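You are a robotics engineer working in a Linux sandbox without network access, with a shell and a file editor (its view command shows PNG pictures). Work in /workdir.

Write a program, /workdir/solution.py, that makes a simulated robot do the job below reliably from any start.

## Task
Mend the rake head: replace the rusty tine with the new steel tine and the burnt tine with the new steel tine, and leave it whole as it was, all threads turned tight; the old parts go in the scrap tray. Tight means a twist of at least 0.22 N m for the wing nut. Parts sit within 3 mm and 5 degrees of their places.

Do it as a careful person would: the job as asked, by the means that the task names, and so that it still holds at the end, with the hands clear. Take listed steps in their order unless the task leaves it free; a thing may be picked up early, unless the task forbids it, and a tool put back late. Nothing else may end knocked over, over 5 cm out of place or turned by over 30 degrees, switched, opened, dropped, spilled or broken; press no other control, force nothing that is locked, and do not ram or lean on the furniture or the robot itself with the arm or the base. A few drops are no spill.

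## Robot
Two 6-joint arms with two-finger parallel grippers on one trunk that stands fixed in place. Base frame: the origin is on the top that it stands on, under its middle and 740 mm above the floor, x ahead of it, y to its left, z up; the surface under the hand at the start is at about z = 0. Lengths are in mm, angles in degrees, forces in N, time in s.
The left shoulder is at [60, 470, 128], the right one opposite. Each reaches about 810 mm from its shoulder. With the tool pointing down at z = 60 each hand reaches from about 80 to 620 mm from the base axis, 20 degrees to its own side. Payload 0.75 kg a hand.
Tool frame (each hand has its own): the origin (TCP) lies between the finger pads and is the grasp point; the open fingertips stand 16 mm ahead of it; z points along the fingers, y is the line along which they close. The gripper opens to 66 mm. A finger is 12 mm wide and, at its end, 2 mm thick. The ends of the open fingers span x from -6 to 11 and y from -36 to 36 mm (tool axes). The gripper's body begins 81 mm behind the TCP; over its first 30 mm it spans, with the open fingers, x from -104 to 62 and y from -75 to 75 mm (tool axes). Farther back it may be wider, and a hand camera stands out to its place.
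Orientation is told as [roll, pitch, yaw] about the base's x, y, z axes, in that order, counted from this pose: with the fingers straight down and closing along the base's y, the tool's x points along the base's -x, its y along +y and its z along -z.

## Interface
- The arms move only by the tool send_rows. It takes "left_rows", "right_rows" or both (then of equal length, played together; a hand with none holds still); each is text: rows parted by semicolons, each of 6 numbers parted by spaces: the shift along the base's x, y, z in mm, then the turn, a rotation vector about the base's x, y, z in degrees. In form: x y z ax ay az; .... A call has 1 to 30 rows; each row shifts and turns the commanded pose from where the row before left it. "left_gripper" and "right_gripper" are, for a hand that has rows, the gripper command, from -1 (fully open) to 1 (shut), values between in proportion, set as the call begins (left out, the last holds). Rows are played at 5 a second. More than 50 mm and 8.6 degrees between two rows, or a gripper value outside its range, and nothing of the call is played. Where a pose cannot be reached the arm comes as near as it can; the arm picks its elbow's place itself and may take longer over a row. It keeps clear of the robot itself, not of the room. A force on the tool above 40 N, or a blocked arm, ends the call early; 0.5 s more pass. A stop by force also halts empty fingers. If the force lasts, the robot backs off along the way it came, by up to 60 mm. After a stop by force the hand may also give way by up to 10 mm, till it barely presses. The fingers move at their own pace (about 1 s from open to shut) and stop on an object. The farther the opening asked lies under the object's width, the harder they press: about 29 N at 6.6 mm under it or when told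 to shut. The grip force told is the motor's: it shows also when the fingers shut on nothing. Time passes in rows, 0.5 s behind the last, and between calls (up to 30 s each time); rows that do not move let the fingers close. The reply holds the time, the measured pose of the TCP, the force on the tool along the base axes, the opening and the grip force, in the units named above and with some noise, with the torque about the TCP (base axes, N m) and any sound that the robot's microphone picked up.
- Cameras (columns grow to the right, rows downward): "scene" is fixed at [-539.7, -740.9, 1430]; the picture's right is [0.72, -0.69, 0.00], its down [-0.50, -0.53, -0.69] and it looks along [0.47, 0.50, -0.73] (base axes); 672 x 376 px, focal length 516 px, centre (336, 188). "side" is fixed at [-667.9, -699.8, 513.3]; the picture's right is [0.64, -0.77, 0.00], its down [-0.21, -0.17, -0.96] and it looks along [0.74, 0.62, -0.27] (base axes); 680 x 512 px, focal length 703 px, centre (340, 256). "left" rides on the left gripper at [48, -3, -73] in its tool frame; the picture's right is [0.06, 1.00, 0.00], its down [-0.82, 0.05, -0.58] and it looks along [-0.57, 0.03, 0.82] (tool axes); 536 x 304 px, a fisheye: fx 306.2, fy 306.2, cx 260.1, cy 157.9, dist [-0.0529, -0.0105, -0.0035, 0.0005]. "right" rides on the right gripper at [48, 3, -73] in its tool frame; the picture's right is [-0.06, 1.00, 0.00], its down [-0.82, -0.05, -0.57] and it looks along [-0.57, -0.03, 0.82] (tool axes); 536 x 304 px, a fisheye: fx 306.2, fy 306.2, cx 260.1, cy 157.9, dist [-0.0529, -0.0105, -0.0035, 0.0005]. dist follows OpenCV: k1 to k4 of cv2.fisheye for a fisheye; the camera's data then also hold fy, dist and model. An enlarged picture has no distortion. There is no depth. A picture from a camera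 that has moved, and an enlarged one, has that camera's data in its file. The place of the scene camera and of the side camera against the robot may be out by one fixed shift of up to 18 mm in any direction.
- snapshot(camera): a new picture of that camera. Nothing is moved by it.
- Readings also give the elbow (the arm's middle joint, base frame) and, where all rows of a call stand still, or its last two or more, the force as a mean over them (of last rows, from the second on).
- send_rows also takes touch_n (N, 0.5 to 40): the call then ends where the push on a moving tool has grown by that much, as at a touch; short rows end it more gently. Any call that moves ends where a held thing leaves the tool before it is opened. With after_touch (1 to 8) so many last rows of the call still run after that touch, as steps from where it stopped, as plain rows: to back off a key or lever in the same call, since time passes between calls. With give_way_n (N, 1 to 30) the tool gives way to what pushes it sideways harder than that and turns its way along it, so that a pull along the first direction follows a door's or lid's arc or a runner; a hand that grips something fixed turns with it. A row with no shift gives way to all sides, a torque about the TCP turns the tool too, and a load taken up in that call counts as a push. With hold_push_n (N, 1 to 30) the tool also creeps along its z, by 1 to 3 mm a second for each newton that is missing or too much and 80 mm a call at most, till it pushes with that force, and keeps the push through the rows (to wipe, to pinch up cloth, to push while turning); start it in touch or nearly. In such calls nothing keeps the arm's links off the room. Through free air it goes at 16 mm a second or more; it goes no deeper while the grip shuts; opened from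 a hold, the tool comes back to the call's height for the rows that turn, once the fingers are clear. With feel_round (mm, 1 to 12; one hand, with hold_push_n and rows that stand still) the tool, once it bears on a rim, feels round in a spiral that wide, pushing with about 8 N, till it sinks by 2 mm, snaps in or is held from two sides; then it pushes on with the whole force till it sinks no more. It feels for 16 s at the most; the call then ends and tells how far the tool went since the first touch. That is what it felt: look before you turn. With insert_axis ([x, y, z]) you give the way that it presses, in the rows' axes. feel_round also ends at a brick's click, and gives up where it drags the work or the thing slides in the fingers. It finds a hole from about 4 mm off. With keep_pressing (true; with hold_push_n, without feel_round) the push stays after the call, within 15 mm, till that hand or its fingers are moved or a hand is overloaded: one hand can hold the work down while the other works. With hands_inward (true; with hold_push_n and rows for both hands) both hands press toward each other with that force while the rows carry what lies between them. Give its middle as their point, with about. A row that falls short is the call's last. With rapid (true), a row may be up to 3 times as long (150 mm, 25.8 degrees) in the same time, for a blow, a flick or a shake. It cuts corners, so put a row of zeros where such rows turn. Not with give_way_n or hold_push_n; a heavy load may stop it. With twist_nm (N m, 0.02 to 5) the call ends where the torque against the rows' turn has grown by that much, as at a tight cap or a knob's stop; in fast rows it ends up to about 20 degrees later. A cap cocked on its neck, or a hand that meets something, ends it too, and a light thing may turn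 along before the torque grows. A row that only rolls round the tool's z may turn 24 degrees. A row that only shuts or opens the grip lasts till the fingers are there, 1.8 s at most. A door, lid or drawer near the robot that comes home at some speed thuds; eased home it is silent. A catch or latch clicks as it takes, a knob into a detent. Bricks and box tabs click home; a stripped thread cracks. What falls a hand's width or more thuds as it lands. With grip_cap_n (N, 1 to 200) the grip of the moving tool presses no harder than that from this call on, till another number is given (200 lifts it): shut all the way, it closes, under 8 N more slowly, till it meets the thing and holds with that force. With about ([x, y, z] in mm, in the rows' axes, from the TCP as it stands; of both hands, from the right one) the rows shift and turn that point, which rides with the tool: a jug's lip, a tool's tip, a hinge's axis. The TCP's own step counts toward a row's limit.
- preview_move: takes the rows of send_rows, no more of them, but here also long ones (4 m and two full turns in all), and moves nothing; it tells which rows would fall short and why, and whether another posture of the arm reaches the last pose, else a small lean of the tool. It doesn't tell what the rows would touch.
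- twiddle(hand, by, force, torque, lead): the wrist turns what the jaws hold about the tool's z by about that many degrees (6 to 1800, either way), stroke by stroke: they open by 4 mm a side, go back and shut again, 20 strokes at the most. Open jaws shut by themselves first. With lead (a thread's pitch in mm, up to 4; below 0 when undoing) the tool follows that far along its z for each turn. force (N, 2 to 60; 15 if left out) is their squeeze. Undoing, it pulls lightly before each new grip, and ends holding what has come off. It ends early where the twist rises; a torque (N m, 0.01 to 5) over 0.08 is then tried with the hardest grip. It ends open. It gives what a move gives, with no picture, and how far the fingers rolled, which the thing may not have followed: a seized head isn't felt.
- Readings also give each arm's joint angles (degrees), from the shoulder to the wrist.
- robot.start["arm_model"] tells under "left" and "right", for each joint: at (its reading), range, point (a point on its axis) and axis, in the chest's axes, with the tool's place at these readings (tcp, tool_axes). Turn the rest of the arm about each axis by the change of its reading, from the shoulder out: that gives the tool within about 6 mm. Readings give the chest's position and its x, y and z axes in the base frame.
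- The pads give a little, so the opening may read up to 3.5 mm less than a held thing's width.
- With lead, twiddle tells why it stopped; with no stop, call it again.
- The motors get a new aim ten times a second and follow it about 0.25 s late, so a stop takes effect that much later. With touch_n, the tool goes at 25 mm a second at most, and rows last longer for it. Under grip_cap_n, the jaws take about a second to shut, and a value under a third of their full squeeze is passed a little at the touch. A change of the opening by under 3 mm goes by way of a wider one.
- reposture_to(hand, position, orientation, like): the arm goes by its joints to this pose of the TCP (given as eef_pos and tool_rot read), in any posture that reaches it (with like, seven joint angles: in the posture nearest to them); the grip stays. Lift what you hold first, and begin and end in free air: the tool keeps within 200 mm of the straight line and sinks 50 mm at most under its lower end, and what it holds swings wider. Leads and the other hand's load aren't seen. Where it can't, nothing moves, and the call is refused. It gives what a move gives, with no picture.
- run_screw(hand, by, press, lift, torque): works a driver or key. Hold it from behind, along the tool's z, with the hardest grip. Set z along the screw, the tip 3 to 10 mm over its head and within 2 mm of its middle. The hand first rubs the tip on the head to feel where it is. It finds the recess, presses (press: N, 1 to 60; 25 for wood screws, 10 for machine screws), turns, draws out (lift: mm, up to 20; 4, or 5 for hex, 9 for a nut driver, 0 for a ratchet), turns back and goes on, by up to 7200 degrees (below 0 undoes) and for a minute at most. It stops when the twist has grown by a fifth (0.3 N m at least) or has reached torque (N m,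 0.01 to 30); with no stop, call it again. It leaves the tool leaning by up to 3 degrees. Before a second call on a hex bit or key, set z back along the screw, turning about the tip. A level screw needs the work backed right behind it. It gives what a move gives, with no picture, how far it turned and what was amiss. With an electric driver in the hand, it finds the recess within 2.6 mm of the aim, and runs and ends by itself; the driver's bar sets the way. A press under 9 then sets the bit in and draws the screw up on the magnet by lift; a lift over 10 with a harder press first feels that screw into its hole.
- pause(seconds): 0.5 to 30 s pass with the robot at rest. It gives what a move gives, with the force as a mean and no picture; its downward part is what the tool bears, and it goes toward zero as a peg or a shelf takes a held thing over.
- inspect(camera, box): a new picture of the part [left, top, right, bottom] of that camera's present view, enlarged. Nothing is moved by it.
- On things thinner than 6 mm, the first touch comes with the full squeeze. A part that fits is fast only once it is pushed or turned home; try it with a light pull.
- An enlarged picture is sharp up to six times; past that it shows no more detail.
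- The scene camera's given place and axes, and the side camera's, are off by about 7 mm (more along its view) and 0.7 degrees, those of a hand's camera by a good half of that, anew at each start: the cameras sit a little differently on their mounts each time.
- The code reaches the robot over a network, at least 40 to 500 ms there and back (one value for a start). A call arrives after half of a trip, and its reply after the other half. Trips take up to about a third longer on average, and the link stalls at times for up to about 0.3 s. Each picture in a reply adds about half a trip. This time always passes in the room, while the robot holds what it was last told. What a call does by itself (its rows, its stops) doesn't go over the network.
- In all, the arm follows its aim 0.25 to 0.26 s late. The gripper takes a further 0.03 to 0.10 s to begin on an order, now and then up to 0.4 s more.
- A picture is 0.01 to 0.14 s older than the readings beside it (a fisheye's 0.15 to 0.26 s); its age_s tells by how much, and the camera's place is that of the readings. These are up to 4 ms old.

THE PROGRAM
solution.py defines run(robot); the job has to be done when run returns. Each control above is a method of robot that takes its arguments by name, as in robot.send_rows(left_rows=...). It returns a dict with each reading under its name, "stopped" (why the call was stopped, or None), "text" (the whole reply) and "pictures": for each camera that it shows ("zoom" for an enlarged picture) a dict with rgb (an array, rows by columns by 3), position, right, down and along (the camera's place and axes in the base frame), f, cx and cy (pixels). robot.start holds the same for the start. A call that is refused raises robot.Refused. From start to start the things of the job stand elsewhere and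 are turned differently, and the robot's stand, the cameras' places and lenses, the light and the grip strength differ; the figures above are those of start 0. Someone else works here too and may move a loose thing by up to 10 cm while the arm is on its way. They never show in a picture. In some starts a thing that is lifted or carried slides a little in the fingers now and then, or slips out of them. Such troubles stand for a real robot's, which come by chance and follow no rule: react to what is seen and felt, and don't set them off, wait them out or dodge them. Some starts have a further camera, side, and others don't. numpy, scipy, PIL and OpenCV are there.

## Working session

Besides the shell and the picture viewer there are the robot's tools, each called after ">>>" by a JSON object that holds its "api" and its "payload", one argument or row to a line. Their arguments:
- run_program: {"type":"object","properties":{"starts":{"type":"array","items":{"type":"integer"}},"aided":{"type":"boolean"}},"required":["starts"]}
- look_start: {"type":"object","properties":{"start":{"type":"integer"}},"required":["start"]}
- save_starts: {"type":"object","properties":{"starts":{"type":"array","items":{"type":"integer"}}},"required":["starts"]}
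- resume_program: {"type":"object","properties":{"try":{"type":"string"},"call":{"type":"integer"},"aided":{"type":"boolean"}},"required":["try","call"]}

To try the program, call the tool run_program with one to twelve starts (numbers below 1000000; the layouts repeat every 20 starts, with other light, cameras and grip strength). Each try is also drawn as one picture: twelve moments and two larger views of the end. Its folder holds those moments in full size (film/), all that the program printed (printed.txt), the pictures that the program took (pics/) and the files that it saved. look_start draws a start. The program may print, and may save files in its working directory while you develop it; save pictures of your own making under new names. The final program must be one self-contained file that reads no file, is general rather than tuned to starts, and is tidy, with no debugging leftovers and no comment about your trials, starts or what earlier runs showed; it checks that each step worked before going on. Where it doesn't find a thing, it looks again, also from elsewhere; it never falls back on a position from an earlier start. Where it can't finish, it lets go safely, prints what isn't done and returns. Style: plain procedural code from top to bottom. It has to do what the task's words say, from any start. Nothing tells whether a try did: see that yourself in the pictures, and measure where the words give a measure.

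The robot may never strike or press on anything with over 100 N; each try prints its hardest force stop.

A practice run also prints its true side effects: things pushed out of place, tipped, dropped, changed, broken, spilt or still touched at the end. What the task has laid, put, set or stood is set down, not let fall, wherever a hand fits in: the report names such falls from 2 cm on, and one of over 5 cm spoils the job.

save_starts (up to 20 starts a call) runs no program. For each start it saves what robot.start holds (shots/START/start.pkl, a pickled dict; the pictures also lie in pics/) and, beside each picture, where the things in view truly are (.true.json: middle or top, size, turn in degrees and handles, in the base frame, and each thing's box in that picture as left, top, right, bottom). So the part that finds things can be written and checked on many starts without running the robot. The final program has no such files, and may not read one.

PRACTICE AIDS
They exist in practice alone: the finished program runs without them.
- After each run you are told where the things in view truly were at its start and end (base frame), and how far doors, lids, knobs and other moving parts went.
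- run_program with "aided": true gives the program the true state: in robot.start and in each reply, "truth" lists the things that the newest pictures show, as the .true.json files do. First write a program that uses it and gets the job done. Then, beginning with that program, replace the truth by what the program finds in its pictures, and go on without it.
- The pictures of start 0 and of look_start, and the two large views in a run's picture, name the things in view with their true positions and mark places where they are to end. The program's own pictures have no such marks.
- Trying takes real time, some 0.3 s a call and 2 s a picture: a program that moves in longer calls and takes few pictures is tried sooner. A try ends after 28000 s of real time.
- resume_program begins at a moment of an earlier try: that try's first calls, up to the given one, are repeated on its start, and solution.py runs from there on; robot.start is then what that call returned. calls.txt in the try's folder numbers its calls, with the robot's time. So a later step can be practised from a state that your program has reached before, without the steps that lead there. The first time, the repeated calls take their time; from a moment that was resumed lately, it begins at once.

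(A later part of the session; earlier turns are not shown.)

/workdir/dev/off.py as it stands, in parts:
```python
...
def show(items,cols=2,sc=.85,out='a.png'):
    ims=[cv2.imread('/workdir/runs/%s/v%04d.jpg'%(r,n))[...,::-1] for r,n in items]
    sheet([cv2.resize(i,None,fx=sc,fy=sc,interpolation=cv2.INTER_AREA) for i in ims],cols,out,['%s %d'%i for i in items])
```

```bash
cd /workdir; awk '$1>=545 && $1<=700' runs/018_start131/trace.txt | cut -c1-200
```

```text
 545   fit view545 True [-0.3  -0.18 -0.01 -0.03 -0.04  0.03] stand 0.82 strip 1.00
 545    spot view545 NUT FOUND 0.65 of 1 <253.2 -150.9 156.2 y149.6 t0.5> shift [-0.18  0.02  0.11] [-0.04  0.5  -0.11]
 545     held [-0.5  -0.15 19.07] [0.35 0.17 0.74] pitch 0.2
 545   spot view545 STUD FOUND 0.67 of 1 <260.3 -158.2 147.4 y-0.3 t0.0> shift [-2.28  1.   -0.  ] [0. 0. 0.]
 545   settle r<263.0 -159.5 171.5 y149.7 t0.4> [-0.5  -0.15 19.07] 0.50
 550    = off [ 0.39  0.07 -1.27  0.43  0.23 -0.07] F[ 3.3  5.5 -0.6] Tz-0.04 w38.1
 550   feel_down r<263.0 -159.5 161.5 y149.7 t0.4> [right]
 550    move r<263.0 -159.5 164.7 y149.7 t0.4> speed=3
 551     = off [ 2.61 -0.15  2.02  0.26 -0.32  0.01] F[-0.1  0.2  2.6] Tz0.09 w38.1
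 551    move r<263.0 -159.5 161.1 y149.7 t0.4> speed=3
 552     = off [ 2.72 -0.02  5.1   0.4  -0.4  -0.29] F[ 2.5  0.8 13.1] Tz0.12 w38.1
 552    move r<264.8 -159.5 160.6 y149.7 t0.4> r<264.5 -160.4 160.6 y149.7 t0.4> r<263.9 -161.1 160.6 y149.7 t0.4> r<263.0 -161.3 160.6 y149.7 t0.4> r<262.1 -161.1 160.6 y149.7 t0.4> r<261.4 -160.4 16
 553     = off [ 2.09  0.04  2.58  0.68 -0.27 -0.2 ] F[5.2 5.4 5.3] Tz0.10 w36.7
 553    move r<263.0 -159.5 157.6 y149.7 t0.4> speed=3
 554     = off [ 2.14  0.34  5.14  0.83 -0.36 -0.4 ] F[ 2.1  1.1 12.4] Tz0.05 w36.7
 554     felt True
 555   fit view555 True [-1.64  0.47  0.96  0.12  0.29  0.05] stand 0.89 rake 0.70 strip 1.00
 555    spot view555 NUT FOUND 0.67 of 1 <264.4 -157.1 147.1 y147.8 t6.9> shift [1.06 1.38 2.25] [ 4.69 -5.6  -1.07]
 555     held [-1.59  1.24 16.83] [-4.3  -5.46  1.8 ] pitch -5.5
 556   roll -30 <265.6 -160.2 163.1 y119.9 t0.4> F[ 1.8 -2.4 12.7] Tz0.14 w36.7
 557   fit view557 True [ 0.02  0.18  0.25  0.1  -0.03  0.03] stand 1.00 strip 1.00
 557    spot view557 NUT FOUND 0.64 of 1 <265.6 -158.6 147.6 y119.6 t9.3> shift [0.24 0.53 0.54] [ 2.16 -1.41  1.2 ]
 557     held [-1.79  1.72 16.24] [-6.38 -6.95  0.55] pitch -7.0
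 558   roll 30 <264.0 -158.1 163.3 y148.8 t0.8> F[0.8 0.3 9.9] Tz-0.01 w36.4
 559   fit view559 True [-0.24 -0.03 -0.29 -0.14 -0.06 -0.01] stand 0.87 rake 0.70 strip 1.00
 559    spot view559 NUT FOUND 0.65 of 1 <263.9 -157.0 147.6 y149.0 t8.9> shift [-0.04  0.06  0.11] [-0.11 -0.11  0.02]
 559     held [-1.73  1.76 16.13] [-6.27 -7.06  0.54] pitch -7.1
 560   roll 0 <263.8 -157.9 163.0 y149.1 t0.7> F[-1.1 -1.5  8.3] Tz-0.09 w36.4
 560   move r<263.8 -157.9 181.0 y149.1 t0.7> speed=6
 561    = off [-0.81 -0.77 -2.88 -0.18  0.13  0.09] F[ 0.7  0.  -4. ] Tz0.04 w36.4
 561   settle r<250.6 -152.1 173.7 y149.9 t9.4> [-1.73  1.76 16.13] 2
 562    = off [ 1.11 -0.02  0.24  0.27  0.26  0.  ] F[3.7 6.3 0.8] Tz0.03 w36.4
 563   fit view563 True [-0.45 -0.21  0.35 -0.09  0.05  0.1 ] stand 0.84 rake 0.58 strip 1.00
 563    spot view563 NUT FOUND 0.63 of 1 <253.8 -151.0 158.3 y148.6 t0.8> shift [ 0.18 -0.18 -0.42] [-0.37 -0.01 -0.53]
 563     held [-1.96  1.63 16.54] [-5.93 -7.04  1.1 ] pitch -7.1
 563   spot view563 STUD FOUND 0.64 of 1 <260.6 -157.7 147.2 y-0.3 t0.0> shift [-0.6   1.08  0.  ] [0. 0. 0.]
 563   settle r<261.0 -158.8 169.0 y150.4 t9.2> [-1.96  1.63 16.54] 0.50
 568    = off [ 0.17 -0.3   0.86  0.23 -0.3   0.03] F[2.3 5.2 2.2] Tz0.01 w36.4
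 568   feel_down r<261.0 -158.8 159.0 y150.4 t9.2> [right]
 568    move r<261.0 -158.8 164.3 y150.4 t9.2> speed=3
 569     = off [ 0.12  0.48  2.64  0.37 -0.21  0.03] F[0.  0.3 3.9] Tz0.10 w36.4
 569    move r<261.0 -158.8 161.3 y150.4 t9.2> speed=3
 570     = off [ 0.1   0.36  2.86  0.41 -0.16 -0.05] F[-1.3 -1.2  7.7] Tz0.02 w36.4
 570    move r<261.0 -158.8 158.6 y150.4 t9.2> speed=3
 571     = off [ 1.19  0.92  3.77  0.69 -0.47 -0.  ] F[-1.2 -3.2 10.8] Tz0.05 w36.1
 571    move r<261.0 -158.8 156.8 y150.4 t9.2> speed=3
 572     = off [ 1.35  2.05 -0.81  0.04 -0.03  0.05] F[1.7 1.4 4.9] Tz0.06 w30.8
 572     felt True
 573   fit view573 True [-0.4   0.42  0.13  0.06  0.05  0.05] stand 0.84 rake 0.77 strip 0.85
 573  PRINT trouble: a wing nut does not show in the jaws
 573     in attempt:2106 > put_nut_on:1590 > slip_nut_over:1539 > see_held_nut:1375 > require:972
 573  regain_footing
 575   grip 66.00 <259.0 342.3 295.3 y0.5 t0.8> F[-1.7  2.5 -3.3] Tz-0.08 w65.5
 575   rise_clear left
 575   travel right <60.0 -160.0 130.0 y90.0 t0.0>
 576     STOP stopped in row 4 (right hand): the force on the tool passed its limit at 51 N (the readings are from after the
 576  PRINT trouble: the right hand was stopped on its way
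 576     in attempt:2105 > regain_footing:2090 > lower_and_release:2071 > travel:1080 > require:972
 576  regain_footing
 578   grip 66.00 <259.5 342.3 295.5 y0.6 t0.9> F[ 1.2 -0.8  1.2] Tz-0.05 w65.5
 578   rise_clear left
 578   travel right <60.0 -160.0 130.0 y90.0 t0.0>
 579     STOP stopped in row 4 (right hand): the force on the tool passed its limit at 46 N (the readings are from after the
 579  PRINT trouble: the right hand was stopped on its way
 579     in attempt:2105 > regain_footing:2090 > lower_and_release:2071 > travel:1080 > require:972
 579  regain_footing
 581   grip 66.00 <259.6 342.2 295.5 y0.6 t1.0> F[ 2.1 -0.8  0.8] Tz0.00 w65.5
 581   rise_clear left
 581   travel right <60.0 -160.0 130.0 y90.0 t0.0>
 582     STOP stopped in row 3 (right hand): the force on the tool passed its limit at 45 N (the readings are from after the
 582  PRINT trouble: the right hand was stopped on its way
 582     in attempt:2105 > regain_footing:2090 > lower_and_release:2071 > travel:1080 > require:972
 582  regain_footing
 584   grip 66.00 <259.5 342.3 295.5 y0.6 t1.0> F[1.8 0.1 1.2] Tz-0.06 w65.5
 584   rise_clear left
 584   travel right <60.0 -160.0 130.0 y90.0 t0.0>
 585    = off [ 6.78  1.76 -0.54  0.11 -0.19  0.2 ] F[ 0.5 -0.3  1. ] Tz0.11 w11.5
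 585   move r<60.0 -160.0 20.0 y90.0 t0.0> speed=5 touch_n=15
 586    = off [-2.46  0.24 -0.8  -0.59  0.01 -0.02] F[0.3 0.2 1.4] Tz0.07 w11.2
 588   grip 66 <57.1 -159.2 18.6 y89.8 t0.4> F[ 0.1 -4.  -0.3] Tz0.04 w65.5
 590   grip 66.00 <57.0 -158.9 18.7 y89.9 t0.4> F[ 0.7 -2.6 -0.7] Tz0.04 w65.5
 590   move r<57.0 -158.9 53.7 y89.9 t0.4> speed=7
 591    = off [-0.22  0.02 -3.76 -0.47  0.05 -0.08] F[ 0.3  0.8 -4.2] Tz0.01 w65.5
 591   rise_clear right
 591  find_again [nut,-160] [[ 4.9  -0.04  0.03]
 593   grip 66 <259.5 342.3 295.4 y0.6 t1.0> F[ 0.9 -0.1 -0.3] Tz0.01 w65.5
 593   grip 66 <56.8 -159.0 50.1 y89.9 t0.9> F[ 0.3 -3.   0.9] Tz-0.01 w65.5
 593   travel right <105.0 -157.3 290.0 y-0.0 t0.0>
 594    = off [ 0.09 -0.59 -1.91 -0.24  0.16  0.33] F[ 0.9 -6.2 -5.7] Tz0.07 w65.5
 595   fit view595 True [ 1.42  1.16  0.99  0.15 -0.17 -0.03] stand 0.99 rake 0.93 strip 0.93 block 1.00 right fingers 0.78
 596   spot view596 NUT NONE 0.18 of 30 <284.2 -223.2 119.8 y-60.0 t0.8> shift [3.76 1.11 0.81] [ 0.27  0.76 -8.83]
 597   spot view597 NUT NONE 0.30 of 30 <302.3 -259.9 22.2 y-91.3 t14.7> shift [ 0.52 10.07 -1.25] [  4.22 -14.18  14.92]
 598   spot view598 NUT NONE 0.36 of 30 <424.9 -33.5 14.2 y144.5 t61.7> shift [ 0.45  1.63 -4.25] [ 9.55 -0.77 -5.59]
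 599   spot view599 NUT NONE 0.40 of 30 <266.6 -681.8 9.9 y-88.9 t56.9> shift [ 2.94 -0.69  0.02] [-0.47  3.11  1.05]
 599   travel right <235.0 -230.0 315.0 y-0.0 t0.0>
 600    = off [-1.03  7.45 -0.05 -0.03  0.3   0.32] F[-2.8 -4.5 -5. ] Tz-0.07 w65.5
 601   fit view601 True [ 0.59  0.51 -0.88  0.23 -0.03  0.05] stand 0.99 rake 1.00
 601   travel right <235.0 -120.0 315.0 y-0.0 t0.0>
 602    = off [-2.36  3.99 -1.54 -0.29  0.29  0.23] F[-2.9 -8.  -6.3] Tz0.11 w65.5
 603   fit view603 True [ 0.11 -0.29  0.74  0.01 -0.09 -0.02] stand 0.98 rake 0.35
 604   spot view604 NUT FOUND 0.48 of 30 <179.8 -436.6 16.5 y0.7 t3.2> shift [-11.4    4.73   4.48] [-3.12  0.84  2.99]
 605   spot view605 NUT NONE 0.39 of 31 <342.8 -27.3 20.3 y-90.9 t12.7> shift [3.54 1.26 0.74] [-0.82 12.66  3.8 ]
 606   spot view606 NUT NONE 0.40 of 30 <401.4 -679.0 10.3 y-88.3 t56.9> shift [ 2.73 -0.83 -0.37] [-0.12  3.09  1.44]
 606   travel right <260.0 -400.0 315.0 y-0.0 t0.0>
 607    = off [-2.3   4.19 -4.67 -0.48  0.53  0.27] F[3.1 3.3 3.1] Tz-0.12 w65.5
 608   fit view608 True [ 0.35  0.14  0.54  0.12 -0.31 -0.15] stand 0.93
 609   spot view609 NUT NONE 0.25 of 30 <278.3 -257.1 14.0 y70.7 t55.9> shift [-4.59 -3.82  4.94] [  0.68   4.24 -10.69]
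 610   spot view610 NUT NONE 0.29 of 30 <370.2 34.5 4.2 y116.5 t60.1> shift [10.8   3.86 -2.05] [ 2.23 -0.13  5.01]
 610   travel right <280.0 -300.0 315.0 y90.0 t0.0>
 611    = off [ 1.03  1.39 -1.04 -0.07  0.03  0.86] F[-3.1 -3.8 -5.3] Tz-0.08 w65.5
 612   fit view612 True [-1.46 -0.06 -0.49 -0.11  0.41  0.06] stand 0.93 rake 0.09
 613   spot view613 NUT NONE 0.30 of 30 <185.0 -272.6 6.8 y-83.8 t81.8> shift [-0.25  5.93  0.78] [0.84 8.83 2.51]
 614   spot view614 NUT NONE 0.27 of 30 <232.1 -252.4 8.6 y85.2 t88.9> shift [-3.27 -9.28  6.59] [ 3.89 -2.25 -3.66]
 615   spot view615 NUT NONE 0.27 of 30 <284.8 -248.8 21.2 y89.5 t3.8> shift [-3.64  5.74 -0.21] [-1.74 -3.43 13.09]
 616   spot view616 NUT NONE 0.41 of 30 <309.9 54.3 21.3 y-0.7 t3.9> shift [ 1.41  0.47 -0.27] [ 2.05 -3.27  7.19]
 616   travel right <280.0 -250.0 315.0 y-90.0 t0.0>
 617    = off [ 1.04  0.24 -2.37 -0.08  0.17  0.2 ] F[-1.  -3.6 -3. ] Tz0.10 w65.5
 618   fit view618 True [ 1.97 -0.96  0.64 -0.09 -0.5  -0.06] stand 1.00
 618   travel right <330.0 -250.0 315.0 y-180.0 t0.0>
 620    = off [ 0.15  0.86 -0.29 -0.02 -0.18  0.08] F[-5.4 -4.  -5.4] Tz-0.14 w65.5
 621   fit view621 True [-0.96 -1.59 -0.18 -0.33  0.27 -0.12] stand 0.86
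 622   spot view622 NUT FOUND 0.55 of 30 <70.4 -177.5 8.6 y-27.3 t89.7> shift [-0.99 -2.33 -2.47] [-6.7   1.89 -0.02]
 623   spot view623 NUT NONE 0.56 of 31 <69.5 -177.5 7.6 y-26.6 t89.7> shift [ 0.89 -0.73 -0.84] [-0.68  0.14 -0.28]
 624   spot view624 NUT NONE 0.31 of 30 <220.7 -220.1 112.4 y-1.6 t61.0> shift [ 0.7   6.89 -1.76] [-7.99 -0.8  -2.31]
 625   spot view625 NUT NONE 0.36 of 30 <326.7 41.9 7.9 y-94.4 t55.5> shift [ 0.52 -4.31  8.32] [-2.4   4.58  0.5 ]
 625  pick_up_nut [right,left] [nut,-160]
 627   grip 54 <332.3 -249.7 315.2 y180.0 t0.1> F[-2.8 -2.  -2.2] Tz-0.04 w53.5
 627   grip 54 <258.5 342.7 295.8 y0.6 t1.0> F[-1.9  2.4 -1.8] Tz0.02 w53.5
 627   travel right <100.9 -193.3 59.1 y153.4 t25.0> right_gripper=-0.64
 628    = off [ 2.39  7.44 -0.04  0.31 -0.03  0.96] F[0.  0.9 2.9] Tz-0.02 w53.5
 629   fit view629 True [-0.    0.02  0.06  0.01  0.    0.01] right fingers 1.00
 629    spot view629 NUT FOUND 0.59 of 1 <69.9 -175.9 8.5 y-27.6 t88.6> shift [-0.45  1.81 -0.38] [0.92 1.49 1.15]
 629   settle r<94.7 -188.8 44.2 y152.4 t25.0> tolerance=1.50
 631    = off [-1.1   0.36 -0.24 -0.31  0.78 -0.05] F[ 0.2 -0.8  1.5] Tz0.09 w53.5
 631   move r<84.6 -183.5 19.7 y152.4 t25.0> speed=7 free=True
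 632    = off [ 1.15  1.26 -0.27 -0.06  0.18  0.42] F[2.5 1.8 5.9] Tz0.09 w53.5
 633   fit view633 True [ 0.01 -0.01 -0.01  0.   -0.    0.  ] right fingers 1.00
 633    spot view633 NUT FOUND 0.59 of 1 <69.0 -175.9 7.7 y-26.6 t89.3> shift [ 0.66 -0.66 -0.73] [-0.94 -0.33 -0.63]
 633   settle r<83.4 -183.1 18.3 y153.4 t25.0> tolerance=0.70
 639  PRINT trouble: a hand met something
 639     in attempt:2106 > put_nut_on:1585 > pick_up_nut:1503 > reach_round_nut:1392 > centre_on_nut:1398 > settle:1010 > require:972
 639  regain_footing
 641   grip 66.00 <259.5 342.3 296.2 y0.6 t1.2> F[0.6 0.7 2. ] Tz-0.08 w65.5
 641   rise_clear left
 643   grip 66.00 <79.9 -187.7 18.8 y154.3 t24.6> F[ -4.  -16.4  23. ] Tz-0.16 w62.2
 643   move r<79.9 -187.7 53.8 y154.3 t24.6> speed=7
 644    = off [ 1.8  -0.31 -3.02 -0.42 -0.09 -0.41] F[-0.7  0.  -4.9] Tz0.00 w65.8
 644   rise_clear right
 644  pick_up_nut [right,left] [nut,-160]
 646   grip 54 <82.4 -188.5 50.7 y153.7 t24.2> F[-0.4  0.2  1.2] Tz0.09 w53.8
 646   grip 54 <259.4 341.7 296.3 y0.6 t1.2> F[-0.8 -1.4  0.5] Tz0.02 w53.5
 646   travel right <100.4 -191.6 59.1 y153.4 t25.0> right_gripper=-0.64
 647    = off [ 1.9  -1.22 -4.02 -0.8   0.37 -0.23] F[-1.9 -0.1 -3.8] Tz-0.12 w53.8
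 648   fit view648 True [ 0.    0.   -0.03 -0.    0.    0.  ] right fingers 1.00
 648    spot view648 NUT FOUND 0.55 of 1 <68.9 -175.7 7.5 y-26.6 t88.5> shift [ 0.29  0.13 -0.16] [0.05 0.77 0.05]
 648   settle r<94.0 -188.1 43.3 y153.4 t25.0> tolerance=1.50
 650    = off [ 0.93 -0.76 -0.02 -0.03 -0.36  0.27] F[0.6 2.5 1.5] Tz-0.10 w53.8
 650   move r<83.8 -183.0 18.8 y153.4 t25.0> speed=7 free=True
 651    = off [ 1.97  1.2   1.43  0.13 -0.34 -0.1 ] F[1.8 0.7 3.3] Tz0.03 w53.8
 652   fit view652 True [ 0.02 -0.04 -0.08 -0.   -0.   -0.  ] right fingers 1.00
 652    spot view652 NUT FOUND 0.59 of 1 <69.2 -175.9 7.7 y-25.8 t89.1> shift [-0.25 -0.01  0.34] [-0.73 -0.41 -0.58]
 652   settle r<83.7 -182.9 18.3 y154.2 t25.0> tolerance=0.70
 658  PRINT trouble: a hand met something
 658     in attempt:2106 > put_nut_on:1585 > pick_up_nut:1503 > reach_round_nut:1392 > centre_on_nut:1398 > settle:1010 > require:972
 658  regain_footing
 660   grip 66.00 <259.0 341.9 296.2 y0.6 t1.1> F[-2.6  0.2 -1.7] Tz0.00 w65.5
 660   rise_clear left
 662   grip 66.00 <85.8 -178.5 19.3 y153.1 t24.8> F[0.1 2.7 6. ] Tz0.12 w65.5
 662   move r<85.8 -178.5 54.3 y153.1 t24.8> speed=7
 663    = off [-0.85 -4.16 -4.4  -1.18  0.28 -0.03] F[-1.1  0.  -4.5] Tz0.00 w66.1
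 663   rise_clear right
 663  pick_up_nut [right,left] [nut,-160]
 665   grip 54 <85.5 -183.0 49.7 y153.0 t24.3> F[-1.   1.6  0.8] Tz0.02 w54.0
 665   grip 54 <259.7 342.3 296.3 y0.6 t1.2> F[2.2 1.  1.4] Tz-0.08 w53.5
 665   travel right <100.9 -191.2 59.1 y154.2 t25.0> right_gripper=-0.64
 666    = off [-0.88 -2.52 -3.82 -1.04  0.04 -0.24] F[-2.5  0.4 -5.1] Tz-0.18 w54.0
 667   fit view667 True [-0.    0.01  0.01  0.    0.    0.01] right fingers 1.00
 667    spot view667 NUT FOUND 0.58 of 1 <69.9 -175.8 8.0 y-26.9 t89.4> shift [-0.19  0.45  0.59] [ 1.01 -0.67  0.79]
 667   settle r<94.9 -188.4 44.0 y153.1 t25.0> tolerance=1.50
 669    = off [-0.77  0.25 -0.75  0.3   0.75 -0.31] F[0.5 0.4 0.8] Tz-0.06 w54.0
 669   move r<84.7 -183.3 19.5 y153.1 t25.0> speed=7 free=True
 670    = off [-0.5  -0.67 -0.12  0.44  0.07 -0.28] F[2.4 0.1 9.2] Tz0.07 w54.0
 671   fit view671 True [ 0.01 -0.02 -0.02  0.   -0.   -0.  ] right fingers 1.00
 671    spot view671 NUT FOUND 0.59 of 1 <69.5 -175.8 7.9 y-26.4 t89.4> shift [ 0.05 -0.24 -0.41] [-0.44  0.23 -0.44]
 671   settle r<83.9 -183.0 18.5 y153.6 t25.0> tolerance=0.70
 674    = off [-0.25  0.08  0.73  0.53  0.2  -0.5 ] F[-0.2 -2.2  1.5] Tz0.06 w54.0
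 676   grip 0 <83.1 -184.0 18.9 y153.1 t25.4> F[-0.8 -2.   2. ] Tz0.15 w37.5
 676   move r<100.2 -192.9 59.6 y153.1 t25.4>
 677    = off [-0.87 -2.71 -3.39 -0.39  0.47  0.11] F[-1.1  0.6 -5.1] Tz0.03 w37.5
 678   fit view678 False [0. 0. 0. 0. 0. 0.] 
 678    spot view678 NUT FOUND 0.59 of 1 <86.5 -186.0 45.6 y-27.6 t89.1> shift [ 0.48  0.22 -0.75] [ 0.59 -0.6  -1.63]
 678     held [-10.62  -0.3   17.14] [-89.35 -13.54 139.81] pitch -65.2
 678  park_nut right [nut,-160]
 678   travel right <59.9 -160.3 64.8 y180.0 t32.0>
 679    = off [ 1.66 -0.63 -1.25  0.71  0.47 -0.3 ] F[ 2.4 -4.6  0.5] Tz0.07 w37.5
 680   fit view680 False [0. 0. 0. 0. 0. 0.] 
 680    spot view680 NUT FOUND 0.52 of 7 <64.0 -158.3 44.2 y13.9 t33.5> shift [ 3.34 -0.81  0.67] [ -3.74 -14.74   1.13]
 680     held [-10.46  -0.46  16.92] [-88.71 -15.03 139.6 ] pitch -65.1
 680   settle r<59.9 -160.5 38.5 y180.0 t32.0> tolerance=2
 681    = off [-0.33  0.07 -2.19  0.4   0.19  0.01] F[0.3 0.7 2. ] Tz-0.01 w37.5
 681   move r<59.9 -160.5 23.5 y180.0 t32.0> speed=4
 682     STOP stopped in row 5 (right hand): the held thing left the tool; the commanded pose is now the measured one
 682    = off [-0.8  -0.13 -0.32  0.03 -0.03  0.3 ] F[ 1.9 -3.5 -0.1] Tz0.13 w2.8
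 682  PRINT trouble: a wing nut has left the jaws
 682     in attempt:2106 > put_nut_on:1587 > park_nut:1493 > require:972
 682  regain_footing
 684   grip 66.00 <259.1 341.8 296.3 y0.5 t1.3> F[ 1.5 -1.1  2.3] Tz0.07 w65.5
 684   rise_clear left
 686   grip 28.00 <58.6 -159.9 22.8 y-179.6 t31.9> F[-1.3  1.2  0.4] Tz0.01 w28.0
 686   move r<58.6 -159.9 57.8 y-179.6 t31.9> speed=7
 687    = off [-0.31 -1.2  -2.93 -0.75  0.02 -0.05] F[ 0.1  0.5 -5. ] Tz0.02 w28.0
 687   rise_clear right
 687  find_again [nut,-160] [[ 4.9  -0.04  0.03]
 689   grip 66 <259.1 341.9 296.2 y0.5 t1.3> F[ 1.3 -1.4  0.4] Tz0.00 w65.5
 689   grip 66 <58.2 -160.8 55.8 y-179.7 t31.9> F[ 1.6 -3.5  0. ] Tz0.05 w65.8
 689   travel right <105.0 -160.0 290.0 y-0.0 t0.0>
 691    = off [-2.04 -0.32  1.31 -0.39  0.41  0.29] F[-0.9 -5.8 -4.8] Tz0.09 w65.8
 692   fit view692 True [ 0.94  0.68  0.    0.03 -0.14 -0.04] stand 0.99 rake 1.00 strip 0.89 block 1.00 right fingers 0.86
 693   spot view693 NUT NONE 0.31 of 30 <196.4 -277.8 9.6 y-89.7 t81.4> shift [0.09 4.02 3.99] [-7.49 -6.46  4.3 ]
 694   spot view694 NUT NONE 0.24 of 30 <298.6 -224.9 110.0 y173.2 t51.2> shift [ 3.67 -5.33 -2.16] [-9.24  9.02 -3.69]
 695   spot view695 NUT NONE 0.35 of 30 <206.4 -467.6 12.1 y86.9 t51.0> shift [-0.61 -9.2   1.85] [3.2  8.9  4.97]
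 696   spot view696 NUT NONE 0.38 of 30 <420.6 -35.2 16.2 y145.3 t61.8> shift [-0.99 -1.72 -5.61] [  1.18  -1.69 -12.56]
 696   travel right <235.0 -230.0 315.0 y-0.0 t0.0>
 697    = off [-0.85  2.98 -1.85 -0.28  0.3   0.01] F[-4.6 -4.6 -5.3] Tz-0.07 w65.8
 698   fit view698 True [ 1.01  0.51 -0.25  0.23 -0.14  0.07] stand 0.99 rake 0.89
 699   spot view699 NUT FOUND 0.45 of 30 <336.0 176.1 12.9 y67.8 t55.5> shift [-1.19  1.52  1.27] [-4.44  5.18 11.89]
 699   travel right <235.0 -120.0 315.0 y-0.0 t0.0>
 700    = off [-1.7   1.95  1.25 -0.11 -0.06  0.14] F[-2.2 -7.9 -6. ] Tz0.12 w65.8
```

```bash
cd /workdir/dev; cat off.py | head -60; python3 -c "
from off import *
show([('018_start131',n) for n in (545,555,559,563,573)],3,.6)
"
```

```text
"offline helpers: load the program's parts and old pictures"
import sys,glob,json,pickle,types,time
for _f in sorted(glob.glob('/workdir/src/[a-y]*.py')): exec(compile(open(_f).read(),_f,'exec'))
np.set_printoptions(suppress=True,linewidth=200,precision=2)
def loadpic(f):
    c=json.load(open(f[:-4]+'.json'));c['rgb']=cv2.imread(f)[...,::-1].copy();return c
def begin(st):
    s=pickle.load(open(f'/workdir/shots/{st}/start.pkl','rb'));set_up(types.SimpleNamespace(start=s));return s
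def oldpics(d):
    L=pickle.load(open(d+'/log.pkl','rb'));fs=[f for f in sorted(glob.glob(d+'/pics/*.png')) if '000_' not in f]
    E=[e for e in L if e['r']['pics']];assert len(E)==len(fs),(len(E),len(fs))
    return [(f,e['args'].get('camera'),e['last']) for f,e in zip(fs,E)]
def oldview(f,h,r):
    WORLD['reading']=r;set_read_pose(h,read_pose(r,h),np.array(r[h+'_joint angles'])[JOINTS]);return view_of(h,loadpic(f))
def ortho(v,T,z,half,step=.1,gain=1.3):
    g=np.arange(-half,half+1e-6,step);P=np.stack(np.broadcast_arrays(g[:,None],g[None,:],z),-1)
    im=(sample(v['rgb'],project(v,apply(T,P)))*gain).clip(0,255).astype(np.uint8).copy()
    for k in range(-int(half)//5*5,int(half)+1,5):
        i=int(round((k+half)/step))
        if 0<=i<len(g): im[i,::6]=(255,255,0) if k else (255,0,0);im[::6,i]=(255,255,0) if k else (255,0,0)
    return im
def overlay(v,sc=1,names=None):
    im=cv2.resize(v['rgb'].clip(0,255).astype(np.uint8),None,fx=sc,fy=sc,interpolation=cv2.INTER_CUBIC)
    for n,(local,normal,seen,found,reach) in v.get('matches',{}).items():
        px=project(v,apply(pose_of(n),local));e=np.abs(((seen-px)*normal).sum(1))
        for p,f,ee in zip(px,found,e):
            q=np.round((p+.5)*sc-.5).astype(int)
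            cv2.rectangle(im,tuple(q.tolist()),tuple((q+(sc>1 or v['dist'] is None)).tolist()),(0,255,0) if f and ee<1.5 else (255,255,0) if f else (255,0,0),-1)
    return im
def sheet(ims,cols,out,labels=None):
    h=max(i.shape[0] for i in ims);w=max(i.shape[1] for i in ims);W=np.zeros((h*((len(ims)+cols-1)//cols),w*cols,3),np.uint8)
    for k,i in enumerate(ims):
        i=i.copy()
        if labels: cv2.putText(i,str(labels[k]),(2,12),0,.42,(255,255,0),1,cv2.LINE_AA)
        W[k//cols*h:k//cols*h+i.shape[0],k%cols*w:k%cols*w+i.shape[1]]=i
    cv2.imwrite('/workdir/pics/'+out,W[...,::-1])
def contour_on(im,v,name,col=(255,255,0),sc=1):
    T=pose_of(name);c=THING[name]['shape']['contour'];P=apply(T,c[:,:3]);f=(c[:,6:9]@T[:3,:3].T*unit(v['pose'][:3,3]-P)).sum(1)
    for p in project(v,P[(f>c[:,9])&(f<c[:,10])]):
        q=np.round((p+.5)*sc-.5).astype(int);cv2.rectangle(im,tuple(q.tolist()),tuple((q+1).tolist()),col,-1)
    return im
def snap(run,n):
    s=pickle.load(open(f'/workdir/runs/{run}/s{n:04d}.pkl','rb'));WORLD.update(s['world']);ARM.clear();ARM.update(s['arm']);THING.clear();THING.update(s['thing'])
    v=s['view'];v['rgb']=v['rgb'].astype(np.float32);return v
def show(items,cols=2,sc=.85,out='a.png'):
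    ims=[cv2.imread('/workdir/runs/%s/v%04d.jpg'%(r,n))[...,::-1] for r,n in items]
    sheet([cv2.resize(i,None,fx=sc,fy=sc,interpolation=cv2.INTER_AREA) for i in ims],cols,out,['%s %d'%i for i in items])
```

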